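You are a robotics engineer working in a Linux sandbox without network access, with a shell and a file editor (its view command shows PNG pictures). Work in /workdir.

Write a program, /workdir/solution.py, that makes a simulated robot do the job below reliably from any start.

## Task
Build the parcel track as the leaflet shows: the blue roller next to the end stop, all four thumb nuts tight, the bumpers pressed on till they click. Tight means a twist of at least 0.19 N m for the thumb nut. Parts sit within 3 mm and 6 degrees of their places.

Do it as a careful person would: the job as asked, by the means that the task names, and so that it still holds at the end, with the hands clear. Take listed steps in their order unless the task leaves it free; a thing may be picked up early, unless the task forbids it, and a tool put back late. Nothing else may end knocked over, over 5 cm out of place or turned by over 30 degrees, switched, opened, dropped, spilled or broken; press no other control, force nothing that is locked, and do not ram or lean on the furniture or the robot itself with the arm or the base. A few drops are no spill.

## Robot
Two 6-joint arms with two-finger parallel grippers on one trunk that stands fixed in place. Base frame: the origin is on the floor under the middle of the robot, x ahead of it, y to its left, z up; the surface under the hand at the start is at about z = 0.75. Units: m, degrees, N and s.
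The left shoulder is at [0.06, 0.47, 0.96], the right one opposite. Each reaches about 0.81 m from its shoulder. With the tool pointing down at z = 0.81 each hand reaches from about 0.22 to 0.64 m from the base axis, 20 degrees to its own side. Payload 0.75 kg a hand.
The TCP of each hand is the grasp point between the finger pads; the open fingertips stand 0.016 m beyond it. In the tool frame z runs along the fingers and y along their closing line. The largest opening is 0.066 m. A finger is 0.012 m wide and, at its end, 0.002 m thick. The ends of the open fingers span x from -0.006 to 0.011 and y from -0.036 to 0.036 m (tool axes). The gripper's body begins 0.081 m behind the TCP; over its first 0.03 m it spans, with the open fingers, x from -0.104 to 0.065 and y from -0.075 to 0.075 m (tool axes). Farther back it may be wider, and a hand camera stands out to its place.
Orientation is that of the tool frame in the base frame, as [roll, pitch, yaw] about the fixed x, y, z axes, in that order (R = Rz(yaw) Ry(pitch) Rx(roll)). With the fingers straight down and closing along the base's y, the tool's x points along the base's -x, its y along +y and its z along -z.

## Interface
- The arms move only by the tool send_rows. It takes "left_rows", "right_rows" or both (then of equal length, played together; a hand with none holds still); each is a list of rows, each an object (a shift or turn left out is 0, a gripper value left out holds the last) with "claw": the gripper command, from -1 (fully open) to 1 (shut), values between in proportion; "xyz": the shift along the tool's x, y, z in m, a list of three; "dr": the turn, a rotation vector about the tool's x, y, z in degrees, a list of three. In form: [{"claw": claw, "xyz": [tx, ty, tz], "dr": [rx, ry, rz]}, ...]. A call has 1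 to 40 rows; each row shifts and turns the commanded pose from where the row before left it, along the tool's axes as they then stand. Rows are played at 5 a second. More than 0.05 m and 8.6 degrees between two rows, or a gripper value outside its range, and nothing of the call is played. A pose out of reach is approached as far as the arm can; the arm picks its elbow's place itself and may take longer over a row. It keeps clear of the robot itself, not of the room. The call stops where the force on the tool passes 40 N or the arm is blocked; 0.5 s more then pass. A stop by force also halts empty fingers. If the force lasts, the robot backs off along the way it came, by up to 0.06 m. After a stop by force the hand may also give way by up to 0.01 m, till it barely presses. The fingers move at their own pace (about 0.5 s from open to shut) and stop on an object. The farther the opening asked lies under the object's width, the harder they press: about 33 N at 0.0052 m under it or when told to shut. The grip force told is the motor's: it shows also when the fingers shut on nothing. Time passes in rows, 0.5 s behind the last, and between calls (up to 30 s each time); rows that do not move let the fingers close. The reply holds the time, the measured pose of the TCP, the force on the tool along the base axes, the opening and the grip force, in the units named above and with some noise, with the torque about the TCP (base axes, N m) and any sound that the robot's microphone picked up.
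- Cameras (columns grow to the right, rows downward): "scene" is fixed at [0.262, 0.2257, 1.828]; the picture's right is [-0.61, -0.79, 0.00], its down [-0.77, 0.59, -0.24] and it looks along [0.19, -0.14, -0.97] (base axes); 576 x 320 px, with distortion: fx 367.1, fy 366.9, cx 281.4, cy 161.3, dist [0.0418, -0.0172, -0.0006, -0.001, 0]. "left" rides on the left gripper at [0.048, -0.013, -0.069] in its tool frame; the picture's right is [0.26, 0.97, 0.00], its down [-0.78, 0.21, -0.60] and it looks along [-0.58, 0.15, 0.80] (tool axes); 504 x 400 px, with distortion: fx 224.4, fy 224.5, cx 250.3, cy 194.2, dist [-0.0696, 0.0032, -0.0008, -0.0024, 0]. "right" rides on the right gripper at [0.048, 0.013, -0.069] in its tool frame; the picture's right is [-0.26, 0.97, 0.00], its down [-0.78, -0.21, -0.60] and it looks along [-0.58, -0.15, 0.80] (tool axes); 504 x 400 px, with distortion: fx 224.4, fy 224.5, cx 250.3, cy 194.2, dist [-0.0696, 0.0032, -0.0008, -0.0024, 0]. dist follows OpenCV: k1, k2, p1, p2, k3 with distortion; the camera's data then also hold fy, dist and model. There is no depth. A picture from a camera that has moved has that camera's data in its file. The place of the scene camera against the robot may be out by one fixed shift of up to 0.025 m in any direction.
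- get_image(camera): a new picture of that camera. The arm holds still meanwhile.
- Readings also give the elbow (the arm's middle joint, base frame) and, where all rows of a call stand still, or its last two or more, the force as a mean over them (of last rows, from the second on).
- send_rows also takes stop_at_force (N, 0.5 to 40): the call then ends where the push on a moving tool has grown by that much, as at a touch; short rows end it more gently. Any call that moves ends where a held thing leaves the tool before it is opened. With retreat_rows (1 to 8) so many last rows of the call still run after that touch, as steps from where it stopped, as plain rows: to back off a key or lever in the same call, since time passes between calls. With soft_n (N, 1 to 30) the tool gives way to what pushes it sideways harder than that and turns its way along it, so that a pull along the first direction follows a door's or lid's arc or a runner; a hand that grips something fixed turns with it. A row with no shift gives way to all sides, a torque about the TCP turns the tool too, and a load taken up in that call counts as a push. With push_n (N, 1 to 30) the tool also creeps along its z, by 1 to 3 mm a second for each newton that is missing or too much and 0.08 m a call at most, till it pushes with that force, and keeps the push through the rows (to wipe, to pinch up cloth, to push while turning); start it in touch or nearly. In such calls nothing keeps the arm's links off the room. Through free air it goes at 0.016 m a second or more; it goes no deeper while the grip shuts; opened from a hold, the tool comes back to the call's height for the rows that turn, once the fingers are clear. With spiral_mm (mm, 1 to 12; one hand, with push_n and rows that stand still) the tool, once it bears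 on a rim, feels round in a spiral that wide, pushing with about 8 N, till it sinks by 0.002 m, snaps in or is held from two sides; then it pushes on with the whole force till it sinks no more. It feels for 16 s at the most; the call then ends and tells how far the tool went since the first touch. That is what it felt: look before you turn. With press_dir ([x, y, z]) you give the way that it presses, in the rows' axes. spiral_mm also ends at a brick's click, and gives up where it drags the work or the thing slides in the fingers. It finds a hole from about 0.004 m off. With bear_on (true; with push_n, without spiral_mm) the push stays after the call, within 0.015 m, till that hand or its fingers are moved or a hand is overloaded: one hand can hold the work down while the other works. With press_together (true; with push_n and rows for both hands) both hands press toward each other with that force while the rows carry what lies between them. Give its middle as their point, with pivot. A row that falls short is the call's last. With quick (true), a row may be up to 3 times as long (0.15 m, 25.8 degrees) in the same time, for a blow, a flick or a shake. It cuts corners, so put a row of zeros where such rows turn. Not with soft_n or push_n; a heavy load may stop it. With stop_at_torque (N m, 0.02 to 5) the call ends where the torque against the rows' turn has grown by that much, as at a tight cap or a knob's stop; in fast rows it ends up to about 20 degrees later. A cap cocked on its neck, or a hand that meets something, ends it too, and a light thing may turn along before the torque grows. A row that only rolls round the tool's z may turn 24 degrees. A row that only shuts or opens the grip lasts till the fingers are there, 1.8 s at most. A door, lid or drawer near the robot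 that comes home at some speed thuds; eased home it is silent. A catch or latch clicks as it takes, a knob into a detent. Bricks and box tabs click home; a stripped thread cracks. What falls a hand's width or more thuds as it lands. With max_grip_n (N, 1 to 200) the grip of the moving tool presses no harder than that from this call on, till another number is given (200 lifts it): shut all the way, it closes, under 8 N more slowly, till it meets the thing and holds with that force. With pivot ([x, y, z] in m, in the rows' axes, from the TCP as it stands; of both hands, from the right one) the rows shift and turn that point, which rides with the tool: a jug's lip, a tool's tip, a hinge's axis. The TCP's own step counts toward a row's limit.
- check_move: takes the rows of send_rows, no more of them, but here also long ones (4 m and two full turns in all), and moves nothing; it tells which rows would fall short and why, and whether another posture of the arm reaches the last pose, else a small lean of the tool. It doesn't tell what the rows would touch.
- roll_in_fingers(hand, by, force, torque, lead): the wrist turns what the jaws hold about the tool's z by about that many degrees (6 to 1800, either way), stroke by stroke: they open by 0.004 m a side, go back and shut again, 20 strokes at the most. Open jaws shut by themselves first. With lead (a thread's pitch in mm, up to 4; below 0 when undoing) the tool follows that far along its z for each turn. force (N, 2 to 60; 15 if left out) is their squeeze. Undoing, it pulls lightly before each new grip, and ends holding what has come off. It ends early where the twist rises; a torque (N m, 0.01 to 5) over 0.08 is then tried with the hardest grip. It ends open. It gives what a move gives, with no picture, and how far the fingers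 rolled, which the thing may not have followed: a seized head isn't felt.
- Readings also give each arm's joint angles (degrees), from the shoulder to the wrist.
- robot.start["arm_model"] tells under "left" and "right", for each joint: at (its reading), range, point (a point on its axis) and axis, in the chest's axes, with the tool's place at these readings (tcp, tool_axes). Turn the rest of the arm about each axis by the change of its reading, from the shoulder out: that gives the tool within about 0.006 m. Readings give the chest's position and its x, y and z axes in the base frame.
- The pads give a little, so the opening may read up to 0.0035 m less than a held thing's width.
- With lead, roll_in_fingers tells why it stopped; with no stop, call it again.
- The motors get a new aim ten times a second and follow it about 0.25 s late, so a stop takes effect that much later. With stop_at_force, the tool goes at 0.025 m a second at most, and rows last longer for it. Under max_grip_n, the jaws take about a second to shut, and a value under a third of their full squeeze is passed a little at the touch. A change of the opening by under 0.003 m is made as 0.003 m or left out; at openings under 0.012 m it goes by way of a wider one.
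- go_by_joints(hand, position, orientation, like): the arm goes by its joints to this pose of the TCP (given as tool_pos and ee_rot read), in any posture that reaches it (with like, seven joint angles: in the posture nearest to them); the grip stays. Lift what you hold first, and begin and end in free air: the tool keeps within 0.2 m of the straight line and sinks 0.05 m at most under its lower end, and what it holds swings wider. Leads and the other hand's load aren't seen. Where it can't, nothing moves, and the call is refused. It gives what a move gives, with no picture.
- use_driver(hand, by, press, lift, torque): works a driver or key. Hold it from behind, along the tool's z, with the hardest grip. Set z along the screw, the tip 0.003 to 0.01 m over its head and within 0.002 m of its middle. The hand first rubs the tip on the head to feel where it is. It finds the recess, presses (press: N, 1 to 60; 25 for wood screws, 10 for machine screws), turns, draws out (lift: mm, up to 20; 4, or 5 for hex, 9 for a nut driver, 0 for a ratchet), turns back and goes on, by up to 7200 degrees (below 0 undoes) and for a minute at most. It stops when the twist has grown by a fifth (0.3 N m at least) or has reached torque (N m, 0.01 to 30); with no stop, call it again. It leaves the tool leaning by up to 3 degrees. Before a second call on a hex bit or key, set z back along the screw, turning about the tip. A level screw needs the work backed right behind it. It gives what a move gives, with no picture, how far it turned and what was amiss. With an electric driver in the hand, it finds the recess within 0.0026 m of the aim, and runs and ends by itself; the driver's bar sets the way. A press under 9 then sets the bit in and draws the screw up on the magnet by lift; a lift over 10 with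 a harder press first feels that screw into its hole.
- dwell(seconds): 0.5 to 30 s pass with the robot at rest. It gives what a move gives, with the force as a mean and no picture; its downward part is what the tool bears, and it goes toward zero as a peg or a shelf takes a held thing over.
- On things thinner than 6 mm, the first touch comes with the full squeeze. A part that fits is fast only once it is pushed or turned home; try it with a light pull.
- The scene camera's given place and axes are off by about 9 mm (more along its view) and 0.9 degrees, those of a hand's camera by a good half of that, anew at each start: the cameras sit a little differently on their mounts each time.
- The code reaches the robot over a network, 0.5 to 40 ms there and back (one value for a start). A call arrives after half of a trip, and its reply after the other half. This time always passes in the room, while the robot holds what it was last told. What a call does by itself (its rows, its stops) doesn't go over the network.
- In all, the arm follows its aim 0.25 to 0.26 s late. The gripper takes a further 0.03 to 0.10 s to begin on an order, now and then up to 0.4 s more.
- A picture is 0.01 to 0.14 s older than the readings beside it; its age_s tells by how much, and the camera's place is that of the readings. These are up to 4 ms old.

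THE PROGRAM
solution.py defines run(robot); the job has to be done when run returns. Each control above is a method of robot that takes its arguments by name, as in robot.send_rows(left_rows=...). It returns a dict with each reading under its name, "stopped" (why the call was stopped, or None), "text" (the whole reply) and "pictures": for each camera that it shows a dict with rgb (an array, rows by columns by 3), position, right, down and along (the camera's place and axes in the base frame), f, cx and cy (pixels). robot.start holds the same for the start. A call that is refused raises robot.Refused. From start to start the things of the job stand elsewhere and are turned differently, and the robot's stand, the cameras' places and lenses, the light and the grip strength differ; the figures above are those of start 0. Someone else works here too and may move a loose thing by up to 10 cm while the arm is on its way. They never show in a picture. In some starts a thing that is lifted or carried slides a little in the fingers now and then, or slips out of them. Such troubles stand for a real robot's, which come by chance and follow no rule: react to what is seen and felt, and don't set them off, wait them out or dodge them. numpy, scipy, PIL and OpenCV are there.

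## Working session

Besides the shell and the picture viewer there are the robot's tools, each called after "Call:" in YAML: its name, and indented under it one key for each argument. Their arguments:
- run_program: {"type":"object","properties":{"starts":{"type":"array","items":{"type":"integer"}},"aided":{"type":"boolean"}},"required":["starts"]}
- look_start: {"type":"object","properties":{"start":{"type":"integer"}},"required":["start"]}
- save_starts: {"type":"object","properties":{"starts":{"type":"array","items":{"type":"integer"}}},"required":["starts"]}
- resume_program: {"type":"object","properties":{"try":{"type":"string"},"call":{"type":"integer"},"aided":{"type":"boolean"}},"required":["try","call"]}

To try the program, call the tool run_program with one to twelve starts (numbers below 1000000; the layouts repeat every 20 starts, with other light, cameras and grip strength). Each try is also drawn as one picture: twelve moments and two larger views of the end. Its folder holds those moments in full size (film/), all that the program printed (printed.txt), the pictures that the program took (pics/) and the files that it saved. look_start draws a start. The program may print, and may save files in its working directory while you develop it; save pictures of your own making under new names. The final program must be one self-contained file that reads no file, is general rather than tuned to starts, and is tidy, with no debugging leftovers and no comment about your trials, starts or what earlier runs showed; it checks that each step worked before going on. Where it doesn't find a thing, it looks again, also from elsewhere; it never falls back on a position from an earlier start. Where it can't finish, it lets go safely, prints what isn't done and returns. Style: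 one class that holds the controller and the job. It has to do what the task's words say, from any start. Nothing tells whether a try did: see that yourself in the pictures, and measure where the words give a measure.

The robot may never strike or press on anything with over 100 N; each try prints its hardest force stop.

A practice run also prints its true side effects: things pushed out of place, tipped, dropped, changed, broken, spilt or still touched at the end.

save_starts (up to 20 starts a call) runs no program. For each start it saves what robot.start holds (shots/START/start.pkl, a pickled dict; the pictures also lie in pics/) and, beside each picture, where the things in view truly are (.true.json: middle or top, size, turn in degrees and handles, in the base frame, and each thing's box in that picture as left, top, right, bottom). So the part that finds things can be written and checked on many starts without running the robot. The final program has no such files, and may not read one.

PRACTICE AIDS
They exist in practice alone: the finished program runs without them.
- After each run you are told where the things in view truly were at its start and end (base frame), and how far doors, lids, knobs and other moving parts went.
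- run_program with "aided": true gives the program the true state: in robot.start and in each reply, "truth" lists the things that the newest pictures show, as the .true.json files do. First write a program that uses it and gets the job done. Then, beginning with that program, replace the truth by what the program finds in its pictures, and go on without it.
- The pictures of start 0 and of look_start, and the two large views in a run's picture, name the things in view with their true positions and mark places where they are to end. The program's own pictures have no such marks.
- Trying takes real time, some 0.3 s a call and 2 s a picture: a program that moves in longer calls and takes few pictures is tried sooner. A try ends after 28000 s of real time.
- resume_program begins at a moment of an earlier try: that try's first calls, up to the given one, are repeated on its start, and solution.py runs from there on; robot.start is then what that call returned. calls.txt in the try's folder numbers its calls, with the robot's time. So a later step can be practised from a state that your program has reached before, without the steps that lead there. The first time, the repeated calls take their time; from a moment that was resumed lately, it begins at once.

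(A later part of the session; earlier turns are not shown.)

Call:
run_program:
  starts: [140,141,142,144,145,146,147,148,150,153,155,157]
  aided: false

```text
start 140: the program ran to its end; ended at 1962 s after 887 calls; force stops 0; side effects: none; picture: runs/034_start140/film.png
truly, at the start (base frame, m): steel roller middle [0.549, 0.395, 0.771], turned 0.0 degrees; steel roller middle [0.345, 0.395, 0.771], turned 0.0 degrees; steel roller middle [0.6, 0.395, 0.771], turned 0.0 degrees; steel roller middle [0.396, 0.395, 0.771], turned 0.0 degrees; steel roller middle [0.651, 0.395, 0.771], turned 0.0 degrees; steel roller middle [0.498, 0.395, 0.771], turned 0.0 degrees; brake roller middle [0.447, 0.395, 0.771], turned 0.0 degrees; end stop middle [0.5, -0.33, 0.789], turned -90.0 degrees; side guide middle [0.422, 0.05, 0.765], turned -90.0 degrees; side guide middle [0.318, 0.04, 0.765], turned -93.0 degrees; entry bumper middle [0.621, -0.211, 0.769], turned -15.0 degrees; thumb nut middle [0.53, -0.2, 0.767], turned -90.0 degrees; thumb nut middle [0.53, -0.262, 0.767], turned -90.0 degrees; entry bumper middle [0.615, -0.262, 0.769], turned -90.0 degrees; thumb nut middle [0.455, -0.2, 0.767], turned -90.0 degrees; thumb nut middle [0.435, -0.286, 0.767], turned 40.0 degrees
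truly, at the end (base frame, m): steel roller middle [0.558, 0.106, 0.796], turned -90.0 degrees; steel roller middle [0.559, 0.014, 0.796], turned -90.0 degrees; steel roller middle [0.558, 0.152, 0.796], turned -90.0 degrees; steel roller middle [0.559, -0.032, 0.796], turned -90.0 degrees; steel roller middle [0.56, 0.198, 0.796], turned -90.0 degrees; steel roller middle [0.559, 0.06, 0.796], turned -90.0 degrees; brake roller middle [0.559, -0.077, 0.796], turned -90.0 degrees; end stop middle [0.559, -0.122, 0.809], turned -90.0 degrees; side guide middle [0.636, 0.06, 0.811], turned -90.0 degrees; side guide middle [0.483, 0.06, 0.811], turned -90.0 degrees; entry bumper middle [0.635, 0.244, 0.815], turned 6.0 degrees; thumb nut middle [0.483, -0.055, 0.827], turned -69.0 degrees; thumb nut middle [0.635, 0.175, 0.827], turned -23.0 degrees; entry bumper middle [0.483, 0.244, 0.815], turned -50.0 degrees; thumb nut middle [0.635, -0.055, 0.827], turned -12.0 degrees; thumb nut middle [0.483, 0.175, 0.827], turned 37.0 degrees
all done

start 141: the program ran to its end; ended at 2317 s after 1004 calls; force stops 0; side effects: none; picture: runs/034_start141/film.png
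truly, at the start (base frame, m): steel roller middle [0.549, 0.245, 0.771], turned 0.0 degrees; steel roller middle [0.345, 0.245, 0.771], turned 0.0 degrees; steel roller middle [0.6, 0.245, 0.771], turned 0.0 degrees; steel roller middle [0.396, 0.245, 0.771], turned 0.0 degrees; steel roller middle [0.651, 0.245, 0.771], turned 0.0 degrees; steel roller middle [0.498, 0.245, 0.771], turned 0.0 degrees; brake roller middle [0.447, 0.245, 0.771], turned 0.0 degrees; end stop middle [0.5, -0.48, 0.789], turned -90.0 degrees; side guide middle [0.422, -0.1, 0.765], turned -90.0 degrees; side guide middle [0.337, -0.092, 0.765], turned 97.0 degrees; entry bumper middle [0.615, -0.35, 0.769], turned -90.0 degrees; thumb nut middle [0.53, -0.35, 0.767], turned -90.0 degrees; thumb nut middle [0.53, -0.412, 0.767], turned -90.0 degrees; entry bumper middle [0.615, -0.412, 0.769], turned -90.0 degrees; thumb nut middle [0.455, -0.35, 0.767], turned -90.0 degrees; thumb nut middle [0.426, -0.443, 0.767], turned 25.0 degrees
truly, at the end (base frame, m): steel roller middle [0.559, -0.09, 0.796], turned 90.0 degrees; steel roller middle [0.559, 0.002, 0.796], turned -90.0 degrees; steel roller middle [0.559, -0.136, 0.796], turned 90.0 degrees; steel roller middle [0.559, -0.044, 0.796], turned -90.0 degrees; steel roller middle [0.559, -0.182, 0.796], turned 90.0 degrees; steel roller middle [0.559, 0.047, 0.796], turned -91.0 degrees; brake roller middle [0.558, -0.228, 0.796], turned 90.0 degrees; end stop middle [0.558, -0.272, 0.809], turned -90.0 degrees; side guide middle [0.635, -0.09, 0.811], turned -90.0 degrees; side guide middle [0.481, -0.09, 0.811], turned 90.0 degrees; entry bumper middle [0.635, 0.093, 0.815], turned -69.0 degrees; thumb nut middle [0.633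, -0.206, 0.827], turned -105.0 degrees; thumb nut middle [0.634, 0.024, 0.827], turned -82.0 degrees; entry bumper middle [0.483, 0.094, 0.815], turned -107.0 degrees; thumb nut middle [0.482, 0.025, 0.827], turned -28.0 degrees; thumb nut middle [0.481, -0.205, 0.827], turned 61.0 degrees
all done

start 142: the program ran to its end; ended at 2197 s after 1063 calls; force stops 0; side effects: none; picture: runs/034_start142/film.png
truly, at the start (base frame, m): steel roller middle [0.599, 0.295, 0.771], turned 0.0 degrees; steel roller middle [0.395, 0.295, 0.771], turned 0.0 degrees; steel roller middle [0.65, 0.295, 0.771], turned 0.0 degrees; steel roller middle [0.446, 0.295, 0.771], turned 0.0 degrees; steel roller middle [0.701, 0.295, 0.771], turned 0.0 degrees; steel roller middle [0.548, 0.295, 0.771], turned 0.0 degrees; brake roller middle [0.497, 0.295, 0.771], turned 0.0 degrees; end stop middle [0.55, -0.43, 0.789], turned -90.0 degrees; side guide middle [0.472, -0.05, 0.765], turned -90.0 degrees; side guide middle [0.416, -0.03, 0.765], turned -90.0 degrees; entry bumper middle [0.665, -0.3, 0.769], turned -90.0 degrees; thumb nut middle [0.58, -0.3, 0.767], turned -90.0 degrees; thumb nut middle [0.58, -0.362, 0.767], turned -90.0 degrees; entry bumper middle [0.665, -0.362, 0.769], turned -90.0 degrees; thumb nut middle [0.505, -0.3, 0.767], turned -90.0 degrees; thumb nut middle [0.489, -0.384, 0.767], turned -19.0 degrees
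truly, at the end (base frame, m): steel roller middle [0.611, -0.04, 0.796], turned -90.0 degrees; steel roller middle [0.609, 0.052, 0.796], turned -90.0 degrees; steel roller middle [0.609, -0.087, 0.796], turned -90.0 degrees; steel roller middle [0.61, 0.005, 0.796], turned -90.0 degrees; steel roller middle [0.611, -0.132, 0.796], turned -90.0 degrees; steel roller middle [0.611, 0.098, 0.796], turned -90.0 degrees; brake roller middle [0.61, -0.178, 0.796], turned -90.0 degrees; end stop middle [0.609, -0.222, 0.809], turned -90.0 degrees; side guide middle [0.686, -0.041, 0.811], turned -91.0 degrees; side guide middle [0.534, -0.04, 0.811], turned -90.0 degrees; entry bumper middle [0.686, 0.144, 0.815], turned 0.0 degrees; thumb nut middle [0.533, -0.155, 0.827], turned -59.0 degrees; thumb nut middle [0.686, 0.075, 0.827], turned 1.0 degrees; entry bumper middle [0.534, 0.144, 0.815], turned -42.0 degrees; thumb nut middle [0.685, -0.155, 0.827], turned -136.0 degrees; thumb nut middle [0.534, 0.075, 0.827], turned 58.0 degrees
all done

start 144: the program ran to its end; ended at 2081 s after 1005 calls; force stops 1, the hardest at 61 N; side effects: none; picture: runs/034_start144/film.png
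truly, at the start (base frame, m): steel roller middle [0.499, 0.345, 0.771], turned 0.0 degrees; steel roller middle [0.295, 0.345, 0.771], turned 0.0 degrees; steel roller middle [0.55, 0.345, 0.771], turned 0.0 degrees; steel roller middle [0.346, 0.345, 0.771], turned 0.0 degrees; steel roller middle [0.601, 0.345, 0.771], turned 0.0 degrees; steel roller middle [0.448, 0.345, 0.771], turned 0.0 degrees; brake roller middle [0.397, 0.345, 0.771], turned 0.0 degrees; end stop middle [0.45, -0.38, 0.789], turned -90.0 degrees; side guide middle [0.372, 0.0, 0.765], turned -90.0 degrees; side guide middle [0.316, 0.02, 0.765], turned -90.0 degrees; entry bumper middle [0.565, -0.25, 0.769], turned -90.0 degrees; thumb nut middle [0.48, -0.25, 0.767], turned -90.0 degrees; thumb nut middle [0.48, -0.312, 0.767], turned -90.0 degrees; entry bumper middle [0.562, -0.3, 0.769], turned 101.0 degrees; thumb nut middle [0.405, -0.25, 0.767], turned -90.0 degrees; thumb nut middle [0.335, -0.327, 0.767], turned -102.0 degrees
truly, at the end (base frame, m): steel roller middle [0.508, 0.054, 0.796], turned -91.0 degrees; steel roller middle [0.506, -0.037, 0.796], turned -91.0 degrees; steel roller middle [0.507, 0.101, 0.796], turned -91.0 degrees; steel roller middle [0.505, -0.083, 0.796], turned -91.0 degrees; steel roller middle [0.509, 0.146, 0.796], turned -91.0 degrees; steel roller middle [0.506, 0.009, 0.796], turned -91.0 degrees; brake roller middle [0.505, -0.129, 0.796], turned -91.0 degrees; end stop middle [0.504, -0.173, 0.809], turned -91.0 degrees; side guide middle [0.582, 0.008, 0.811], turned -91.0 degrees; side guide middle [0.431, 0.01, 0.811], turned -91.0 degrees; entry bumper middle [0.585, 0.191, 0.815], turned -61.0 degrees; thumb nut middle [0.584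, 0.122, 0.827], turned -30.0 degrees; thumb nut middle [0.432, 0.125, 0.827], turned 9.0 degrees; entry bumper middle [0.433, 0.194, 0.815], turned 117.0 degrees; thumb nut middle [0.58, -0.108, 0.827], turned -152.0 degrees; thumb nut middle [0.428, -0.105, 0.827], turned -77.0 degrees
all done

start 145: the program ran to its end; ended at 2261 s after 1050 calls; force stops 0; side effects: none; picture: runs/034_start145/film.png
truly, at the start (base frame, m): steel roller middle [0.599, 0.345, 0.771], turned 0.0 degrees; steel roller middle [0.395, 0.345, 0.771], turned 0.0 degrees; steel roller middle [0.65, 0.345, 0.771], turned 0.0 degrees; steel roller middle [0.446, 0.345, 0.771], turned 0.0 degrees; steel roller middle [0.701, 0.345, 0.771], turned 0.0 degrees; steel roller middle [0.548, 0.345, 0.771], turned 0.0 degrees; brake roller middle [0.497, 0.345, 0.771], turned 0.0 degrees; end stop middle [0.55, -0.38, 0.789], turned -90.0 degrees; side guide middle [0.472, 0.0, 0.765], turned -90.0 degrees; side guide middle [0.416, 0.02, 0.765], turned -90.0 degrees; entry bumper middle [0.665, -0.25, 0.769], turned -90.0 degrees; thumb nut middle [0.58, -0.25, 0.767], turned -90.0 degrees; thumb nut middle [0.58, -0.312, 0.767], turned -90.0 degrees; entry bumper middle [0.665, -0.312, 0.769], turned -90.0 degrees; thumb nut middle [0.505, -0.25, 0.767], turned -90.0 degrees; thumb nut middle [0.452, -0.327, 0.767], turned -167.0 degrees
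truly, at the end (base frame, m): steel roller middle [0.609, 0.147, 0.796], turned -90.0 degrees; steel roller middle [0.608, 0.056, 0.796], turned -90.0 degrees; steel roller middle [0.609, -0.036, 0.796], turned -90.0 degrees; steel roller middle [0.609, 0.01, 0.796], turned -90.0 degrees; steel roller middle [0.61, -0.082, 0.796], turned -90.0 degrees; steel roller middle [0.61, 0.102, 0.796], turned -90.0 degrees; brake roller middle [0.609, -0.128, 0.796], turned -90.0 degrees; end stop middle [0.608, -0.172, 0.809], turned -90.0 degrees; side guide middle [0.685, 0.01, 0.811], turned -90.0 degrees; side guide middle [0.533, 0.009, 0.811], turned -90.0 degrees; entry bumper middle [0.685, 0.194, 0.815], turned -110.0 degrees; thumb nut middle [0.532, -0.105, 0.827], turned -62.0 degrees; thumb nut middle [0.685, 0.125, 0.827], turned 14.0 degrees; entry bumper middle [0.533, 0.194, 0.815], turned -71.0 degrees; thumb nut middle [0.684, -0.105, 0.827], turned -12.0 degrees; thumb nut middle [0.533, 0.125, 0.827], turned -157.0 degrees
all done

start 146: the program ran to its end; ended at 1894 s after 849 calls; force stops 0; side effects: none; picture: runs/034_start146/film.png
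truly, at the start (base frame, m): steel roller middle [0.499, 0.395, 0.771], turned 0.0 degrees; steel roller middle [0.295, 0.395, 0.771], turned 0.0 degrees; steel roller middle [0.55, 0.395, 0.771], turned 0.0 degrees; steel roller middle [0.346, 0.395, 0.771], turned 0.0 degrees; steel roller middle [0.601, 0.395, 0.771], turned 0.0 degrees; steel roller middle [0.448, 0.395, 0.771], turned 0.0 degrees; brake roller middle [0.397, 0.395, 0.771], turned 0.0 degrees; end stop middle [0.45, -0.33, 0.789], turned -90.0 degrees; side guide middle [0.372, 0.05, 0.765], turned -90.0 degrees; side guide middle [0.316, 0.07, 0.765], turned -90.0 degrees; entry bumper middle [0.565, -0.2, 0.769], turned -90.0 degrees; thumb nut middle [0.48, -0.2, 0.767], turned -90.0 degrees; thumb nut middle [0.48, -0.262, 0.767], turned -90.0 degrees; entry bumper middle [0.565, -0.262, 0.769], turned -90.0 degrees; thumb nut middle [0.405, -0.2, 0.767], turned -90.0 degrees; thumb nut middle [0.315, -0.275, 0.767], turned -66.0 degrees
truly, at the end (base frame, m): steel roller middle [0.508, 0.106, 0.796], turned -90.0 degrees; steel roller middle [0.51, 0.014, 0.796], turned -90.0 degrees; steel roller middle [0.508, 0.152, 0.796], turned -90.0 degrees; steel roller middle [0.51, -0.031, 0.796], turned -90.0 degrees; steel roller middle [0.51, 0.198, 0.796], turned -90.0 degrees; steel roller middle [0.51, 0.06, 0.796], turned -90.0 degrees; brake roller middle [0.51, -0.078, 0.796], turned 90.0 degrees; end stop middle [0.509, -0.122, 0.809], turned -90.0 degrees; side guide middle [0.586, 0.06, 0.811], turned -90.0 degrees; side guide middle [0.433, 0.06, 0.811], turned -90.0 degrees; entry bumper middle [0.586, 0.244, 0.815], turned -26.0 degrees; thumb nut middle [0.585, -0.055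, 0.827], turned -126.0 degrees; thumb nut middle [0.433, 0.175, 0.827], turned -12.0 degrees; entry bumper middle [0.434, 0.244, 0.815], turned -59.0 degrees; thumb nut middle [0.433, -0.055, 0.827], turned -85.0 degrees; thumb nut middle [0.585, 0.175, 0.827], turned -12.0 degrees
all done

start 147: the program ran to its end; ended at 1903 s after 865 calls; force stops 0; side effects: none; picture: runs/034_start147/film.png
truly, at the start (base frame, m): steel roller middle [0.449, 0.295, 0.771], turned 0.0 degrees; steel roller middle [0.245, 0.295, 0.771], turned 0.0 degrees; steel roller middle [0.5, 0.295, 0.771], turned 0.0 degrees; steel roller middle [0.296, 0.295, 0.771], turned 0.0 degrees; steel roller middle [0.551, 0.295, 0.771], turned 0.0 degrees; steel roller middle [0.398, 0.295, 0.771], turned 0.0 degrees; brake roller middle [0.347, 0.295, 0.771], turned 0.0 degrees; end stop middle [0.4, -0.43, 0.789], turned -90.0 degrees; side guide middle [0.322, -0.05, 0.765], turned -90.0 degrees; side guide middle [0.234, -0.07, 0.765], turned -83.0 degrees; entry bumper middle [0.515, -0.3, 0.769], turned -90.0 degrees; thumb nut middle [0.43, -0.3, 0.767], turned -90.0 degrees; thumb nut middle [0.432, -0.385, 0.767], turned 170.0 degrees; entry bumper middle [0.515, -0.362, 0.769], turned -90.0 degrees; thumb nut middle [0.355, -0.3, 0.767], turned -90.0 degrees; thumb nut middle [0.321, -0.382, 0.767], turned 34.0 degrees
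truly, at the end (base frame, m): steel roller middle [0.459, 0.051, 0.796], turned -90.0 degrees; steel roller middle [0.458, -0.04, 0.796], turned -90.0 degrees; steel roller middle [0.458, 0.098, 0.796], turned -91.0 degrees; steel roller middle [0.459, -0.086, 0.796], turned -90.0 degrees; steel roller middle [0.459, -0.132, 0.796], turned 90.0 degrees; steel roller middle [0.46, 0.006, 0.796], turned -90.0 degrees; brake roller middle [0.459, -0.178, 0.796], turned -90.0 degrees; end stop middle [0.458, -0.222, 0.809], turned -90.0 degrees; side guide middle [0.534, -0.041, 0.811], turned -90.0 degrees; side guide middle [0.382, -0.039, 0.811], turned -90.0 degrees; entry bumper middle [0.535, 0.143, 0.815], turned -94.0 degrees; thumb nut middle [0.381, -0.155, 0.827], turned -67.0 degrees; thumb nut middle [0.383, 0.075, 0.827], turned -178.0 degrees; entry bumper middle [0.383, 0.144, 0.815], turned -135.0 degrees; thumb nut middle [0.533, -0.156, 0.827], turned -157.0 degrees; thumb nut middle [0.535, 0.074, 0.827], turned 96.0 degrees
all done

start 148: the program ran to its end; ended at 1975 s after 899 calls; force stops 0; side effects: none; picture: runs/034_start148/film.png
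truly, at the start (base frame, m): steel roller middle [0.499, 0.295, 0.771], turned 0.0 degrees; steel roller middle [0.295, 0.295, 0.771], turned 0.0 degrees; steel roller middle [0.55, 0.295, 0.771], turned 0.0 degrees; steel roller middle [0.346, 0.295, 0.771], turned 0.0 degrees; steel roller middle [0.601, 0.295, 0.771], turned 0.0 degrees; steel roller middle [0.448, 0.295, 0.771], turned 0.0 degrees; brake roller middle [0.397, 0.295, 0.771], turned 0.0 degrees; end stop middle [0.45, -0.43, 0.789], turned -90.0 degrees; side guide middle [0.372, -0.05, 0.765], turned -90.0 degrees; side guide middle [0.314, 0.014, 0.765], turned -88.0 degrees; entry bumper middle [0.565, -0.3, 0.769], turned -90.0 degrees; thumb nut middle [0.48, -0.3, 0.767], turned -90.0 degrees; thumb nut middle [0.484, -0.389, 0.767], turned 141.0 degrees; entry bumper middle [0.565, -0.362, 0.769], turned -90.0 degrees; thumb nut middle [0.405, -0.3, 0.767], turned -90.0 degrees; thumb nut middle [0.405, -0.362, 0.767], turned -90.0 degrees
truly, at the end (base frame, m): steel roller middle [0.508, 0.052, 0.796], turned -90.0 degrees; steel roller middle [0.509, -0.039, 0.796], turned -90.0 degrees; steel roller middle [0.511, 0.098, 0.796], turned -90.0 degrees; steel roller middle [0.511, -0.085, 0.796], turned -90.0 degrees; steel roller middle [0.51, -0.131, 0.796], turned 90.0 degrees; steel roller middle [0.51, 0.007, 0.796], turned -90.0 degrees; brake roller middle [0.509, -0.177, 0.796], turned 90.0 degrees; end stop middle [0.51, -0.221, 0.809], turned -90.0 degrees; side guide middle [0.586, -0.039, 0.811], turned -90.0 degrees; side guide middle [0.433, -0.038, 0.811], turned -90.0 degrees; entry bumper middle [0.586, 0.144, 0.815], turned -37.0 degrees; thumb nut middle [0.433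, -0.154, 0.827], turned -60.0 degrees; thumb nut middle [0.586, 0.075, 0.827], turned -105.0 degrees; entry bumper middle [0.434, 0.145, 0.815], turned -72.0 degrees; thumb nut middle [0.585, -0.155, 0.827], turned -15.0 degrees; thumb nut middle [0.434, 0.076, 0.827], turned -21.0 degrees
all done

start 150: the program ran to its end; ended at 1840 s after 848 calls; force stops 0; side effects: none; picture: runs/034_start150/film.png
truly, at the start (base frame, m): steel roller middle [0.449, 0.395, 0.771], turned 0.0 degrees; steel roller middle [0.245, 0.395, 0.771], turned 0.0 degrees; steel roller middle [0.5, 0.395, 0.771], turned 0.0 degrees; steel roller middle [0.296, 0.395, 0.771], turned 0.0 degrees; steel roller middle [0.551, 0.395, 0.771], turned 0.0 degrees; steel roller middle [0.398, 0.395, 0.771], turned 0.0 degrees; brake roller middle [0.347, 0.395, 0.771], turned 0.0 degrees; end stop middle [0.4, -0.33, 0.789], turned -90.0 degrees; side guide middle [0.322, 0.05, 0.765], turned -90.0 degrees; side guide middle [0.247, 0.03, 0.765], turned -88.0 degrees; entry bumper middle [0.515, -0.2, 0.769], turned -90.0 degrees; thumb nut middle [0.43, -0.2, 0.767], turned -90.0 degrees; thumb nut middle [0.43, -0.262, 0.767], turned -90.0 degrees; entry bumper middle [0.518, -0.31, 0.769], turned 176.0 degrees; thumb nut middle [0.355, -0.2, 0.767], turned -90.0 degrees; thumb nut middle [0.272, -0.288, 0.767], turned 25.0 degrees
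truly, at the end (base frame, m): steel roller middle [0.46, 0.106, 0.796], turned -90.0 degrees; steel roller middle [0.461, 0.014, 0.796], turned -90.0 degrees; steel roller middle [0.461, 0.152, 0.796], turned -90.0 degrees; steel roller middle [0.461, -0.032, 0.796], turned -90.0 degrees; steel roller middle [0.46, 0.198, 0.796], turned -90.0 degrees; steel roller middle [0.46, 0.06, 0.796], turned -90.0 degrees; brake roller middle [0.46, -0.078, 0.796], turned -90.0 degrees; end stop middle [0.461, -0.122, 0.809], turned -90.0 degrees; side guide middle [0.536, 0.061, 0.811], turned -90.0 degrees; side guide middle [0.385, 0.06, 0.811], turned -90.0 degrees; entry bumper middle [0.536, 0.244, 0.815], turned -119.0 degrees; thumb nut middle [0.385, -0.055, 0.827], turned -67.0 degrees; thumb nut middle [0.536, 0.175, 0.827], turned -29.0 degrees; entry bumper middle [0.384, 0.244, 0.815], turned 146.0 degrees; thumb nut middle [0.537, -0.055, 0.827], turned -42.0 degrees; thumb nut middle [0.384, 0.175, 0.827], turned 53.0 degrees
all done

start 153: the program ran to its end; ended at 2310 s after 1238 calls; force stops 0; side effects: none; picture: runs/034_start153/film.png
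truly, at the start (base frame, m): steel roller middle [0.599, 0.395, 0.771], turned 0.0 degrees; steel roller middle [0.395, 0.395, 0.771], turned 0.0 degrees; steel roller middle [0.65, 0.395, 0.771], turned 0.0 degrees; steel roller middle [0.446, 0.395, 0.771], turned 0.0 degrees; steel roller middle [0.701, 0.395, 0.771], turned 0.0 degrees; steel roller middle [0.548, 0.395, 0.771], turned 0.0 degrees; brake roller middle [0.497, 0.395, 0.771], turned 0.0 degrees; end stop middle [0.55, -0.33, 0.789], turned -90.0 degrees; side guide middle [0.472, 0.05, 0.765], turned -90.0 degrees; side guide middle [0.388, 0.122, 0.765], turned 96.0 degrees; entry bumper middle [0.665, -0.2, 0.769], turned -90.0 degrees; thumb nut middle [0.58, -0.2, 0.767], turned -90.0 degrees; thumb nut middle [0.58, -0.262, 0.767], turned -90.0 degrees; entry bumper middle [0.665, -0.262, 0.769], turned -90.0 degrees; thumb nut middle [0.505, -0.2, 0.767], turned -90.0 degrees; thumb nut middle [0.412, -0.281, 0.767], turned 45.0 degrees
truly, at the end (base frame, m): steel roller middle [0.608, 0.152, 0.796], turned -90.0 degrees; steel roller middle [0.608, 0.061, 0.796], turned -90.0 degrees; steel roller middle [0.607, 0.198, 0.796], turned -90.0 degrees; steel roller middle [0.607, 0.014, 0.796], turned -90.0 degrees; steel roller middle [0.609, -0.031, 0.796], turned -90.0 degrees; steel roller middle [0.607, 0.107, 0.796], turned -90.0 degrees; brake roller middle [0.61, -0.077, 0.796], turned -90.0 degrees; end stop middle [0.609, -0.121, 0.809], turned -90.0 degrees; side guide middle [0.684, 0.062, 0.811], turned -90.0 degrees; side guide middle [0.531, 0.061, 0.811], turned 90.0 degrees; entry bumper middle [0.683, 0.245, 0.815], turned -142.0 degrees; thumb nut middle [0.532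, -0.055, 0.827], turned -91.0 degrees; thumb nut middle [0.683, 0.176, 0.827], turned -113.0 degrees; entry bumper middle [0.531, 0.244, 0.815], turned -80.0 degrees; thumb nut middle [0.684, -0.054, 0.827], turned 157.0 degrees; thumb nut middle [0.531, 0.175, 0.827], turned 54.0 degrees
all done

start 155: the program ran to its end; ended at 3036 s after 1469 calls; force stops 1, the hardest at 40 N; side effects: none; picture: runs/034_start155/film.png
truly, at the start (base frame, m): steel roller middle [0.599, 0.395, 0.771], turned 0.0 degrees; steel roller middle [0.395, 0.395, 0.771], turned 0.0 degrees; steel roller middle [0.65, 0.395, 0.771], turned 0.0 degrees; steel roller middle [0.446, 0.395, 0.771], turned 0.0 degrees; steel roller middle [0.701, 0.395, 0.771], turned 0.0 degrees; steel roller middle [0.548, 0.395, 0.771], turned 0.0 degrees; brake roller middle [0.497, 0.395, 0.771], turned 0.0 degrees; end stop middle [0.55, -0.33, 0.789], turned -90.0 degrees; side guide middle [0.472, 0.05, 0.765], turned -90.0 degrees; side guide middle [0.388, -0.057, 0.765], turned 96.0 degrees; entry bumper middle [0.665, -0.2, 0.769], turned -90.0 degrees; thumb nut middle [0.58, -0.2, 0.767], turned -90.0 degrees; thumb nut middle [0.58, -0.262, 0.767], turned -90.0 degrees; entry bumper middle [0.665, -0.262, 0.769], turned -90.0 degrees; thumb nut middle [0.505, -0.2, 0.767], turned -90.0 degrees; thumb nut middle [0.47, -0.277, 0.767], turned -32.0 degrees
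truly, at the end (base frame, m): steel roller middle [0.608, 0.151, 0.796], turned -90.0 degrees; steel roller middle [0.61, 0.059, 0.796], turned -90.0 degrees; steel roller middle [0.61, 0.196, 0.796], turned -90.0 degrees; steel roller middle [0.609, 0.013, 0.796], turned -90.0 degrees; steel roller middle [0.608, -0.033, 0.796], turned -90.0 degrees; steel roller middle [0.609, 0.105, 0.796], turned -90.0 degrees; brake roller middle [0.61, -0.079, 0.796], turned -90.0 degrees; end stop middle [0.609, -0.123, 0.809], turned -90.0 degrees; side guide middle [0.685, 0.059, 0.811], turned -90.0 degrees; side guide middle [0.533, 0.059, 0.811], turned 90.0 degrees; entry bumper middle [0.665, -0.201, 0.769], turned -90.0 degrees; thumb nut middle [0.685, 0.174, 0.827], turned -23.0 degrees; entry bumper middle [0.665, -0.263, 0.769], turned -90.0 degrees; thumb nut middle [0.684, -0.056, 0.827], turned -29.0 degrees; thumb nut middle [0.532, -0.056, 0.827], turned 62.0 degrees; track frame middle [0.609, 0.059, 0.792], turned -90.0 degrees
truly, parts that move: left drawer of the table slides from 0 (shut) to 310 (open) mm: 0 at the start, 0 to 0 on the way, 0 at the end
RuntimeError: no thumb nut is to be found

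start 157: the program ran to its end; ended at 1034 s after 447 calls; force stops 0; side effects: none; picture: runs/034_start157/film.png
truly, at the start (base frame, m): steel roller middle [0.499, 0.395, 0.771], turned 0.0 degrees; steel roller middle [0.295, 0.395, 0.771], turned 0.0 degrees; steel roller middle [0.55, 0.395, 0.771], turned 0.0 degrees; steel roller middle [0.346, 0.395, 0.771], turned 0.0 degrees; steel roller middle [0.601, 0.395, 0.771], turned 0.0 degrees; steel roller middle [0.448, 0.395, 0.771], turned 0.0 degrees; brake roller middle [0.397, 0.395, 0.771], turned 0.0 degrees; end stop middle [0.45, -0.33, 0.789], turned -90.0 degrees; side guide middle [0.372, 0.05, 0.765], turned -90.0 degrees; side guide middle [0.316, 0.07, 0.765], turned -90.0 degrees; entry bumper middle [0.565, -0.2, 0.769], turned -90.0 degrees; thumb nut middle [0.48, -0.2, 0.767], turned -90.0 degrees; thumb nut middle [0.48, -0.262, 0.767], turned -90.0 degrees; entry bumper middle [0.565, -0.262, 0.769], turned -90.0 degrees; thumb nut middle [0.405, -0.2, 0.767], turned -90.0 degrees; thumb nut middle [0.394, -0.288, 0.767], turned 155.0 degrees
truly, at the end (base frame, m): steel roller middle [0.51, 0.106, 0.796], turned -90.0 degrees; steel roller middle [0.511, 0.014, 0.796], turned -90.0 degrees; steel roller middle [0.51, 0.152, 0.796], turned -90.0 degrees; steel roller middle [0.51, -0.032, 0.796], turned -90.0 degrees; steel roller middle [0.509, 0.198, 0.796], turned -90.0 degrees; steel roller middle [0.51, 0.059, 0.796], turned -90.0 degrees; brake roller middle [0.511, -0.078, 0.796], turned 90.0 degrees; end stop middle [0.509, -0.122, 0.809], turned -90.0 degrees; side guide middle [0.372, 0.05, 0.765], turned -90.0 degrees; side guide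 middle [0.316, 0.07, 0.765], turned -90.0 degrees; entry bumper middle [0.565, -0.2, 0.769], turned -90.0 degrees; thumb nut middle [0.48, -0.2, 0.767], turned -90.0 degrees; thumb nut middle [0.48, -0.262, 0.767], turned -90.0 degrees; entry bumper middle [0.565, -0.262, 0.769], turned -90.0 degrees; thumb nut middle [0.405, -0.2, 0.767], turned -90.0 degrees; thumb nut middle [0.394, -0.288, 0.767], turned 155.0 degrees
RuntimeError: neither hand can bring stop 1 to its place
```

```bash
cd /workdir && ./sm.py 034; cat lg.sh
```

```text
== 140 st5+29 st6+25 st4+29 st3+29 st2+25 st1+27 bl1+41 st1+25 gu2+35 gu1+27 nu1+148 nu2+87 nu3+121 nu4+104 bu1+46 bu2+51
== 141 st5+26 st6+29 st3+24 st4+36 st2+39 st1+39 bl1+37 st1+26 gu1+37 gu2+26 
   FAIL@364 11 nut the grip on nut 2 failed [fit_nut, take, pick, seize, grip]
    nu3+124 
   FAIL@487 12 nut nut 4 is not where it was [fit_nut, take, pick, seize]
    nu2+102 nu1+163 nu4+158 bu2+48 bu1+52
    * shifted 3 66st 612nu 801nu
== 142 st5+25 st6+28 st4+26 st3+42 st2+45 st1+42 bl1+42 st1+41 gu2+42 gu1+29 nu3+159 nu1+101 nu2+196 nu4+109 bu2+50 bu1+48
    * shifted 2 371gu 373gu
== 144 st5+49 st6+53 st4+27 st3+33 st2+25 
   FAIL@235 6 steel the left arm was stopped: the force on the tool passed its limit at 61 N  [fit_long, fetch, pick, seize, grip, jaws, send, send]
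    st1+57 bl1+38 st1+29 gu1+36 gu2+45 nu2+124 
   FAIL@567 12 nut the grip on nut 1 failed [fit_nut, take, pick, seize, grip]
    nu1+117 nu4+120 nu3+111 bu2+53 bu1+50
    * the force on the tool passed its limit at # N (the 1 235
    * shifted 1 259st
== 145 st6+25 st5+26 st4+26 st3+30 st2+46 st1+45 bl1+43 st1+29 gu2+37 gu1+28 nu4+180 nu2+83 
   FAIL@659 13 nut nut 3 is not where it was [fit_nut, take, pick, seize]
    nu1+212 nu3+110 bu2+47 bu1+45
    * shifted 2 60st 638nu
== 146 st5+26 st6+27 st4+24 st3+33 st2+26 st1+31 bl1+39 st1+25 gu2+26 gu1+26 
   FAIL@326 11 nut nut 3 is not where it was [fit_nut, take, pick, seize]
    nu4+143 nu3+89 nu1+102 nu2+104 bu2+47 bu1+45
    * shifted 4 89st 153st 198st 242st
    * the arm can't take that pose from this posture 1 753
== 147 st5+27 st6+27 st4+26 st3+31 st2+27 st1+44 bl1+54 st1+25 gu1+24 gu2+31 nu1+102 nu3+91 nu2+118 nu4+107 bu1+49 bu2+46
== 148 st5+30 st6+28 st4+32 st3+35 st2+26 st1+40 bl1+39 st1+24 gu1+23 gu2+33 nu1+107 nu3+97 
   FAIL@560 13 nut nut 2 is not where it was [fit_nut, take, pick, seize]
    nu4+141 nu2+109 bu2+46 bu1+49
    * shifted 1 242bl
== 150 st5+30 st6+24 st4+29 st3+24 st2+24 st1+30 bl1+40 st1+66 gu1+24 gu2+26 nu4+109 nu2+87 nu1+98 nu3+107 bu1+47 bu2+45
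== 153 st5+36 st6+38 st4+28 st3+27 st2+28 st1+58 bl1+49 st1+30 gu1+70 gu2+24 nu3+358 nu2+103 nu1+139 nu4+109 bu2+53 bu1+50
    * shifted 2 190st 241st
== 155 st5+29 st6+27 st4+24 st3+29 st2+27 st1+42 bl1+54 st1+31 gu1+41 gu2+24 
   FAIL@407 11 nut the right arm cannot reach there [fit_nut, start_nut, swing, reach]
    
   FAIL@449 11 nut nut 4 is not between the fingers [fit_nut, screw]
    
   FAIL@463 11 nut nut 4 is not where it was [fit_nut, seize]
    nu3+445 nu2+99 nu1+132 
   FAIL@1097 14 nut no thumb nut is to be found [choose]
    
   FAIL@1159 14 nut no thumb nut is to be found [choose]
    
   FAIL@1221 14 nut no thumb nut is to be found [choose]
    
   FAIL@1283 14 nut no thumb nut is to be found [choose]
    
   FAIL@1345 14 nut no thumb nut is to be found [choose]
    
   FAIL@1407 14 nut no thumb nut is to be found [choose]
    
   FAIL@1469 14 nut no thumb nut is to be found [choose]
   
    * shifted 7 171st 290st 375nu 398nu 432nu 459nu
    * the force on the tool passed its limit at # N (the 1 441
== 157 st5+30 st6+30 st3+27 st4+26 st2+27 st1+27 bl1+37 
   FAIL@252 8 stop stop 1 has slipped out of the right hand [fit_long, thread, line_up, watch]
    
   FAIL@316 8 stop no end stop is to be found [choose]
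    
   FAIL@378 8 stop no end stop is to be found [choose]
    
   FAIL@431 8 stop neither hand can bring stop 1 to its place [fit_long, fetch]
    
   FAIL@437 8 stop neither hand can bring stop 1 to its place [fit_long, fetch]
    
   FAIL@442 8 stop neither hand can bring stop 1 to its place [fit_long, fetch]
    
   FAIL@447 8 stop neither hand can bring stop 1 to its place [fit_long, fetch]
   
    * shifted 1 248st
#!/bin/bash
# lg.sh run from to : compact log between call numbers
awk -v a=$2 -v b=$3 '$1+0>=a && $1+0<=b' runs/$1/log.txt | grep -vE "> (plan|travel|height_over|jaws|relax|park)" | sed -E 's/ \[[-0-9. ]+\] \[[-01 ]+\] F/ F/; s/ +/ /g; s/ [0-9.]+s$//' | cut -c1-${4:-150}
```

```bash
cd /workdir && ./lg.sh 034_start157 236 262 140 | head -60; echo; ./lg.sh 034_start144 226 240 170
```

```text
236 501 drive r 6 [0.1 0.5 0.2|-0.1 0.1 0.2] F [-0.1, 0.1, -5.3]
236 501 > confirm right blue 1
237 501 v091 l frame ok 0.55 190 [0.0 -0.0 0.1|0.0 -0.0 0.0] far 0.4
237 501 v091 l blue 1 ok 0.73 124 [0.2 -0.4 -0.7|0.0 0.0 -0.1] far 0.8
237 501 > sits blue 1
237 501 sits True [-0.3 0.2 0.2 0.3 0. 0.3]
238 509 drive l 29 [1.3 1.1 1.9|0.1 -0.1 -0.2] F [5.6, 2.4, 0.5]
238 509 DONE blue 1 None
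238 509 CHECKPOINT 07
238 509 STEP 8 stop [ 0. -0.182 0.005] 0
238 509 > fit_long stop 1
238 509 > fetch stop 1
238 509 plan 0.1 grasp [ 1. 0. 29.] tool z [ 0.17 0. -0.98] q [ 21. 22. 110. -6. 39. 18.]
238 509 > pick right stop 1
238 509 > seize right stop 1
239 512 drive r 13 [0.9 0.4 1.4|0.0 -0.3 0.1] F [7.3, 2.8, -1.8]
240 512 v092 r frame NO 0.65 13 [0.2 0.2 0.6|0.0 -0.1 0.0] far 0.2
240 512 v092 r stop 1 ok 0.86 90 [-1.1 0.4 -0.9|-0.3 0.2 -0.8] far 2.2
240 512 > grip right stop 1
241 514 drive r 2 [0.5 -0.8 0.3|0.0 -0.2 0.2] F [1.3, 1.0, 3.3]
242 516 drive r 5 [-1.7 -0.6 -1.3|-0.2 0.5 -0.1] F [0.1, -0.1, 2.8]
243 517 drive r 1 [-0.8 0.3 -1.0|0.1 0.3 -0.2] F [3.3, 1.6, -4.4]
244 518 op 0.0051 30.6 F [5.4, 2.3, -0.4] [-0.04, 0.19, -0.05] at [ 0.4581 -0.3281 0.8177]
245 520 drive r 4 [-1.0 1.1 -1.3|0.2 0.3 0.2] F [-0.6, 0.3, -5.7]
245 520 > thread right stop 1 0.026
245 520 > line_up right stop 1 0.026
246 523 drive r 12 [6.9 -13.1 -2.3|-0.5 0.4 -2.1] F [-10.3, -11.1, -0.7]
246 523 > face left 0.17
247 530 drive l 30 [-0.8 -1.9 3.1|-0.3 -0.3 -0.3] F [-6.5, 5.3, 1.1]
247 530 face left dist 230 [ 0.09 -0.83 -0.55] [-40. 48. 49. -31. 55. 55.]
248 530 v093 l frame ok 0.59 215 [0.3 -0.6 0.9|-0.2 -0.0 -0.0] far 0.7
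248 530 v093 l stop 1 ok 0.86 120 [-5.9 -1.4 -12.2|-3.8 1.1 -0.9] far 3.9 SHIFTED
249 530 v094 r frame ok 0.77 71 [-0.2 -2.3 -3.2|-0.4 0.2 -0.1] far 1.5
249 530 v094 r stop 1 ok 0.52 35 [0.0 -1.3 -0.1|0.1 0.5 -0.9] far 2.7
250 533 drive r 5 [-0.5 2.1 -0.1|0.0 0.0 0.1] F [8.3, 7.3, -2.1]
251 535 drive r 2 [-0.3 1.8 0.4|0.2 -0.3 0.2] F [0.7, 1.5, 1.2]
252 536 drive r 1 [0.4 -0.1 -0.5|-0.1 0.1 0.1] F [-9.7, -8.0, -0.4]
252 536 FAIL 8 stop stop 1 has slipped out of the right hand ['fit_long', 'thread', 'line_up', 'watch']
253 537 op 0.0658 0.1 F [-1.7, 1.3, -2.4] [-0.07, -0.13, 0.09] at [ 0.5108 -0.0092 0.926 ]
254 538 op 0.0658 0.1 F [-2.1, 1.6, -1.8] [-0.06, -0.11, 0.05] at [ 0.5107 -0.0093 0.9263]
255 545 drive l 30 [0.1 -0.7 0.8|-0.0 -0.2 -0.1] F [5.0, 2.0, -0.9]
256 546 op 0.0051 29.9 F [1.0, 0.2, -1.1] [-0.05, 0.02, -0.01] at [ 0.5167 -0.1193 0.8795]
257 547 op 0.0151 0.1 F [-0.1, 0.5, -1.5] [-0.11, 0.01, 0.02] at [ 0.5167 -0.1191 0.8797]
258 549 drive r 6 [0.8 0.3 1.3|0.1 -0.3 -0.1] F [1.7, 1.0, -3.2]
259 555 drive r 25 [0.2 -0.4 1.9|-0.1 -0.5 0.3] F [5.8, -2.1, 1.1]
259 555 > survey
260 555 v095 s frame ok 0.53 336 [1.3 0.3 -0.8|-0.0 -0.0 0.1] far 1.9
260 555 > spot
260 555 v095 s guide 1 ok 0.90 133 [0.6 -0.7 -0.5|0.0 -0.1 0.4] far 0.4
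260 555 v095 s guide 2 ok 0.96 130 [-0.4 1.2 -0.6|-0.0 -0.2 0.5] far 0.5
260 555 v095 s bumper 1 ok 1.00 30 [-0.2 0.2 -0.1|0.0 -0.0 0.0] far 0.1
260 555 v095 s bumper 2 ok 0.97 28 [-1.6 -0.5 -0.1|-0.0 -0.0 -0.0] far 0.4
260 555 v095 s nut 1 ok 0.90 35 [-0.2 -0.1 0.0|-0.0 -0.0 -0.0] far 0.0
260 555 v095 s nut 2 ok 1.00 37 [-0.2 -1.2 0.0|0.0 0.0 -0.0] far 0.3
260 555 v095 s nut 3 ok 0.89 33 [-0.4 0.5 0.0|0.0 0.0 -0.0] far 0.1
260 555 v095 s nut 4 ok 0.88 37 [-0.7 -0.5 0.0|-0.0 -0.0 -0.0] far 0.2
260 555 STEP 8 stop [ 0. -0.182 0.005] 1
260 555 > survey
261 555 v096 s frame ok 0.57 359 [0.5 0.1 -0.6|-0.0 0.1 0.0] far 1.0
261 555 > spot

226 418 drive l 22 [0.5 -0.6 0.4|-0.2 -0.1 0.1] F [7.9, -1.5, -3.1]
226 418 face left dist 160 [ 0.6 0. -0.8] [-14. 31. 88. 5. 40. -17.]
227 418 v084 l frame NO 0.36 4 [-0.4 0.4 -0.7|0.1 0.1 -0.0] far 0.3
227 418 v084 l steel 1 ok 0.63 147 [-5.1 -0.3 -6.1|-0.1 1.0 0.1] far 3.0
228 424 drive l 22 [-0.6 -2.0 0.5|-0.2 0.1 -0.1] F [-3.8, 1.6, 1.9]
229 424 v085 l frame ok 0.47 116 [0.9 -0.3 1.0|-0.1 -0.1 0.1] far 0.4
229 424 v085 l steel 1 ok 0.52 85 [0.6 -0.0 0.6|0.1 -0.1 -0.1] far 1.1
229 424 > grip left steel 1
230 428 drive l 2 [0.8 -0.8 0.6|-0.1 -0.3 -0.1] F [-3.1, 0.4, 2.3]
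231 430 drive l 5 [0.2 -0.7 15.8|-0.1 -0.7 -0.2] F [-22.7, 5.0, 23.0]
232 431 drive l 4 [0.7 -0.9 15.5|0.1 -0.3 -0.1] F [-26.2, 5.6, 24.8]
233 433 drive l 4 [0.3 -1.2 15.3|0.1 -0.4 -0.0] F [-26.2, 5.1, 28.1]
234 435 drive l 4 [0.1 -1.3 15.0|0.1 -0.3 -0.0] F [-23.5, 5.3, 28.6]
235 435 TEXT send_rows ['stops so far: 1, the hardest at 61 N', 'stopped in row 1 (left hand): the force on the tool passed its limit at 61 N (the readings are from after
235 436 BELIEVE left [-0.4 -2.1 -0.1 0.2 2.2 -0.3]
235 436 FAIL 6 steel the left arm was stopped: stopped in row 1 (left hand): the force on the tool passed its limit at 61 N (the readings are from after the stop); the co
236 436 TEXT send_rows ['stops so far: 1, the hardest at 61 N'] None
236 437 op 0.0 24.5 F [2.3, -0.1, -0.9] [0.08, 0.13, -0.02] at [0.6076 0.3423 0.8031]
237 437 TEXT send_rows ['stops so far: 1, the hardest at 61 N'] None
237 438 op 0.01 0.1 F [-1.3, 0.0, -1.8] [-0.01, -0.05, -0.04] at [0.6078 0.3422 0.8034]
238 438 TEXT send_rows ['stops so far: 1, the hardest at 61 N'] None
238 440 BELIEVE left [ 0. -0.3 -0.2 -0.1 0.1 -0.1]
238 440 drive l 6 [1.5 -0.6 4.9|-0.2 -0.4 0.1] F [1.7, -1.2, -4.2]
239 440 TEXT send_rows ['stops so far: 1, the hardest at 61 N'] None
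239 446 BELIEVE left [-0. 0. -0.4 0.1 0.2 -0.1]
239 446 drive l 25 [1.7 0.8 2.2|0.2 -0.2 -0.0] F [5.9, 2.1, -1.2]
240 446 TEXT go_by_joints ['stops so far: 1, the hardest at 61 N'] None
240 447 BELIEVE left [-0.1 0.7 0.1 -0. -0.5 0.2]
```

View /workdir/runs/034_start157/film.png

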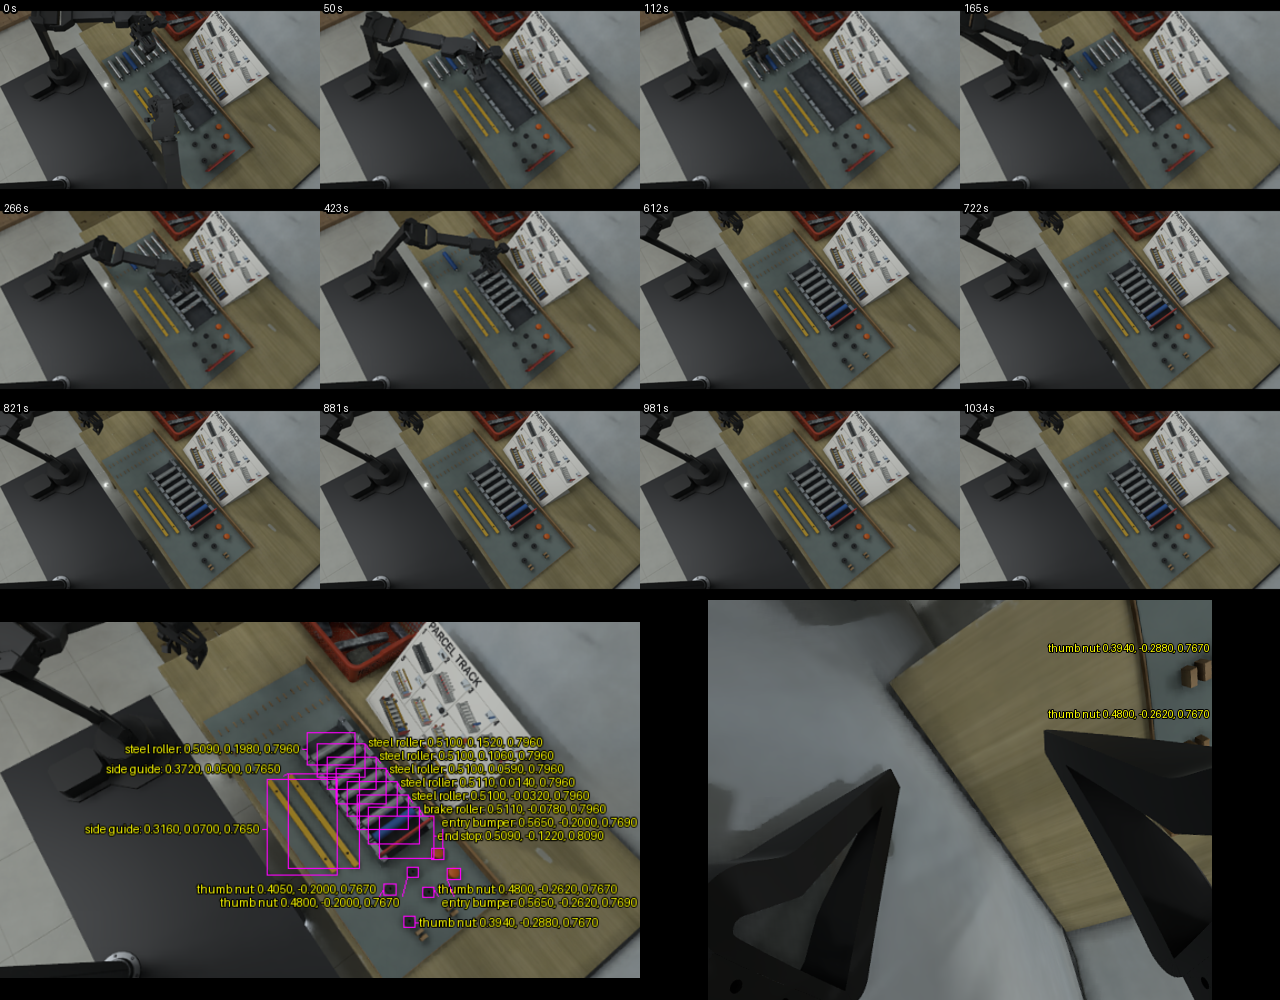

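```bash
cd /workdir && ./lg.sh 034_start144 221 226 120 | tail -14; cat mo.py | head -20; ./mo.py 0.42 3 034_144:83,84,85 034_157:92,93,94
```

```text
223 404 DONE steel 2 None
223 404 CHECKPOINT 05
223 404 STEP 6 steel [ 0. 0.138 -0.008] 0
223 404 > fit_long steel 1
223 404 > fetch steel 1
223 404 plan 1.5 grasp [ 2. 0. 12.] tool z [ 0.21 -0. -0.98] q [-14. 45. 75. 2. 47. 75.]
223 404 > pick left steel 1
223 404 > seize left steel 1
224 410 drive l 25 [0.6 1.4 0.2|0.2 -0.0 -0.0] F [2.0, -0.4, 2.9]
225 410 v083 l frame ok 0.49 110 [-0.7 -0.6 0.4|-0.1 0.1 0.1] far 0.7
225 410 v083 l steel 1 ok 0.43 88 [6.2 -1.4 0.7|0.1 -0.1 0.2] far 1.5
225 410 > face left 0.16
226 418 drive l 22 [0.5 -0.6 0.4|-0.2 -0.1 0.1] F [7.9, -1.5, -3.1]
226 418 face left dist 160 [ 0.6 0. -0.8] [-14. 31. 88. 5. 40. -17.]
#!/usr/bin/env python3
# mo.py scale cols run_start:n,n,n ...
import sys,cv2,numpy as np
sc=float(sys.argv[1]);cols=int(sys.argv[2]);ims=[]
for a in sys.argv[3:]:
    d,ns=a.split(':');r,st=d.split('_')
    for n in ns.split(','):
        im=cv2.imread(f'/workdir/runs/{r}_start{st}/v{int(n):03d}.jpg');im=cv2.resize(im,(int(1008*sc),int(800*sc)) if im.shape[1]==1008 else (int(1008*sc),int(560*sc)),interpolation=cv2.INTER_AREA)
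        im=np.pad(im,((0,int(800*sc)-im.shape[0]),(0,0),(0,0)));cv2.putText(im,st+':'+n,(5,18),0,.6,(0,255,255),2);ims.append(im)
while len(ims)%cols: ims.append(ims[0]*0)
cv2.imwrite('/workdir/v/m.png',np.vstack([np.hstack(ims[i:i+cols]) for i in range(0,len(ims),cols)]))
```

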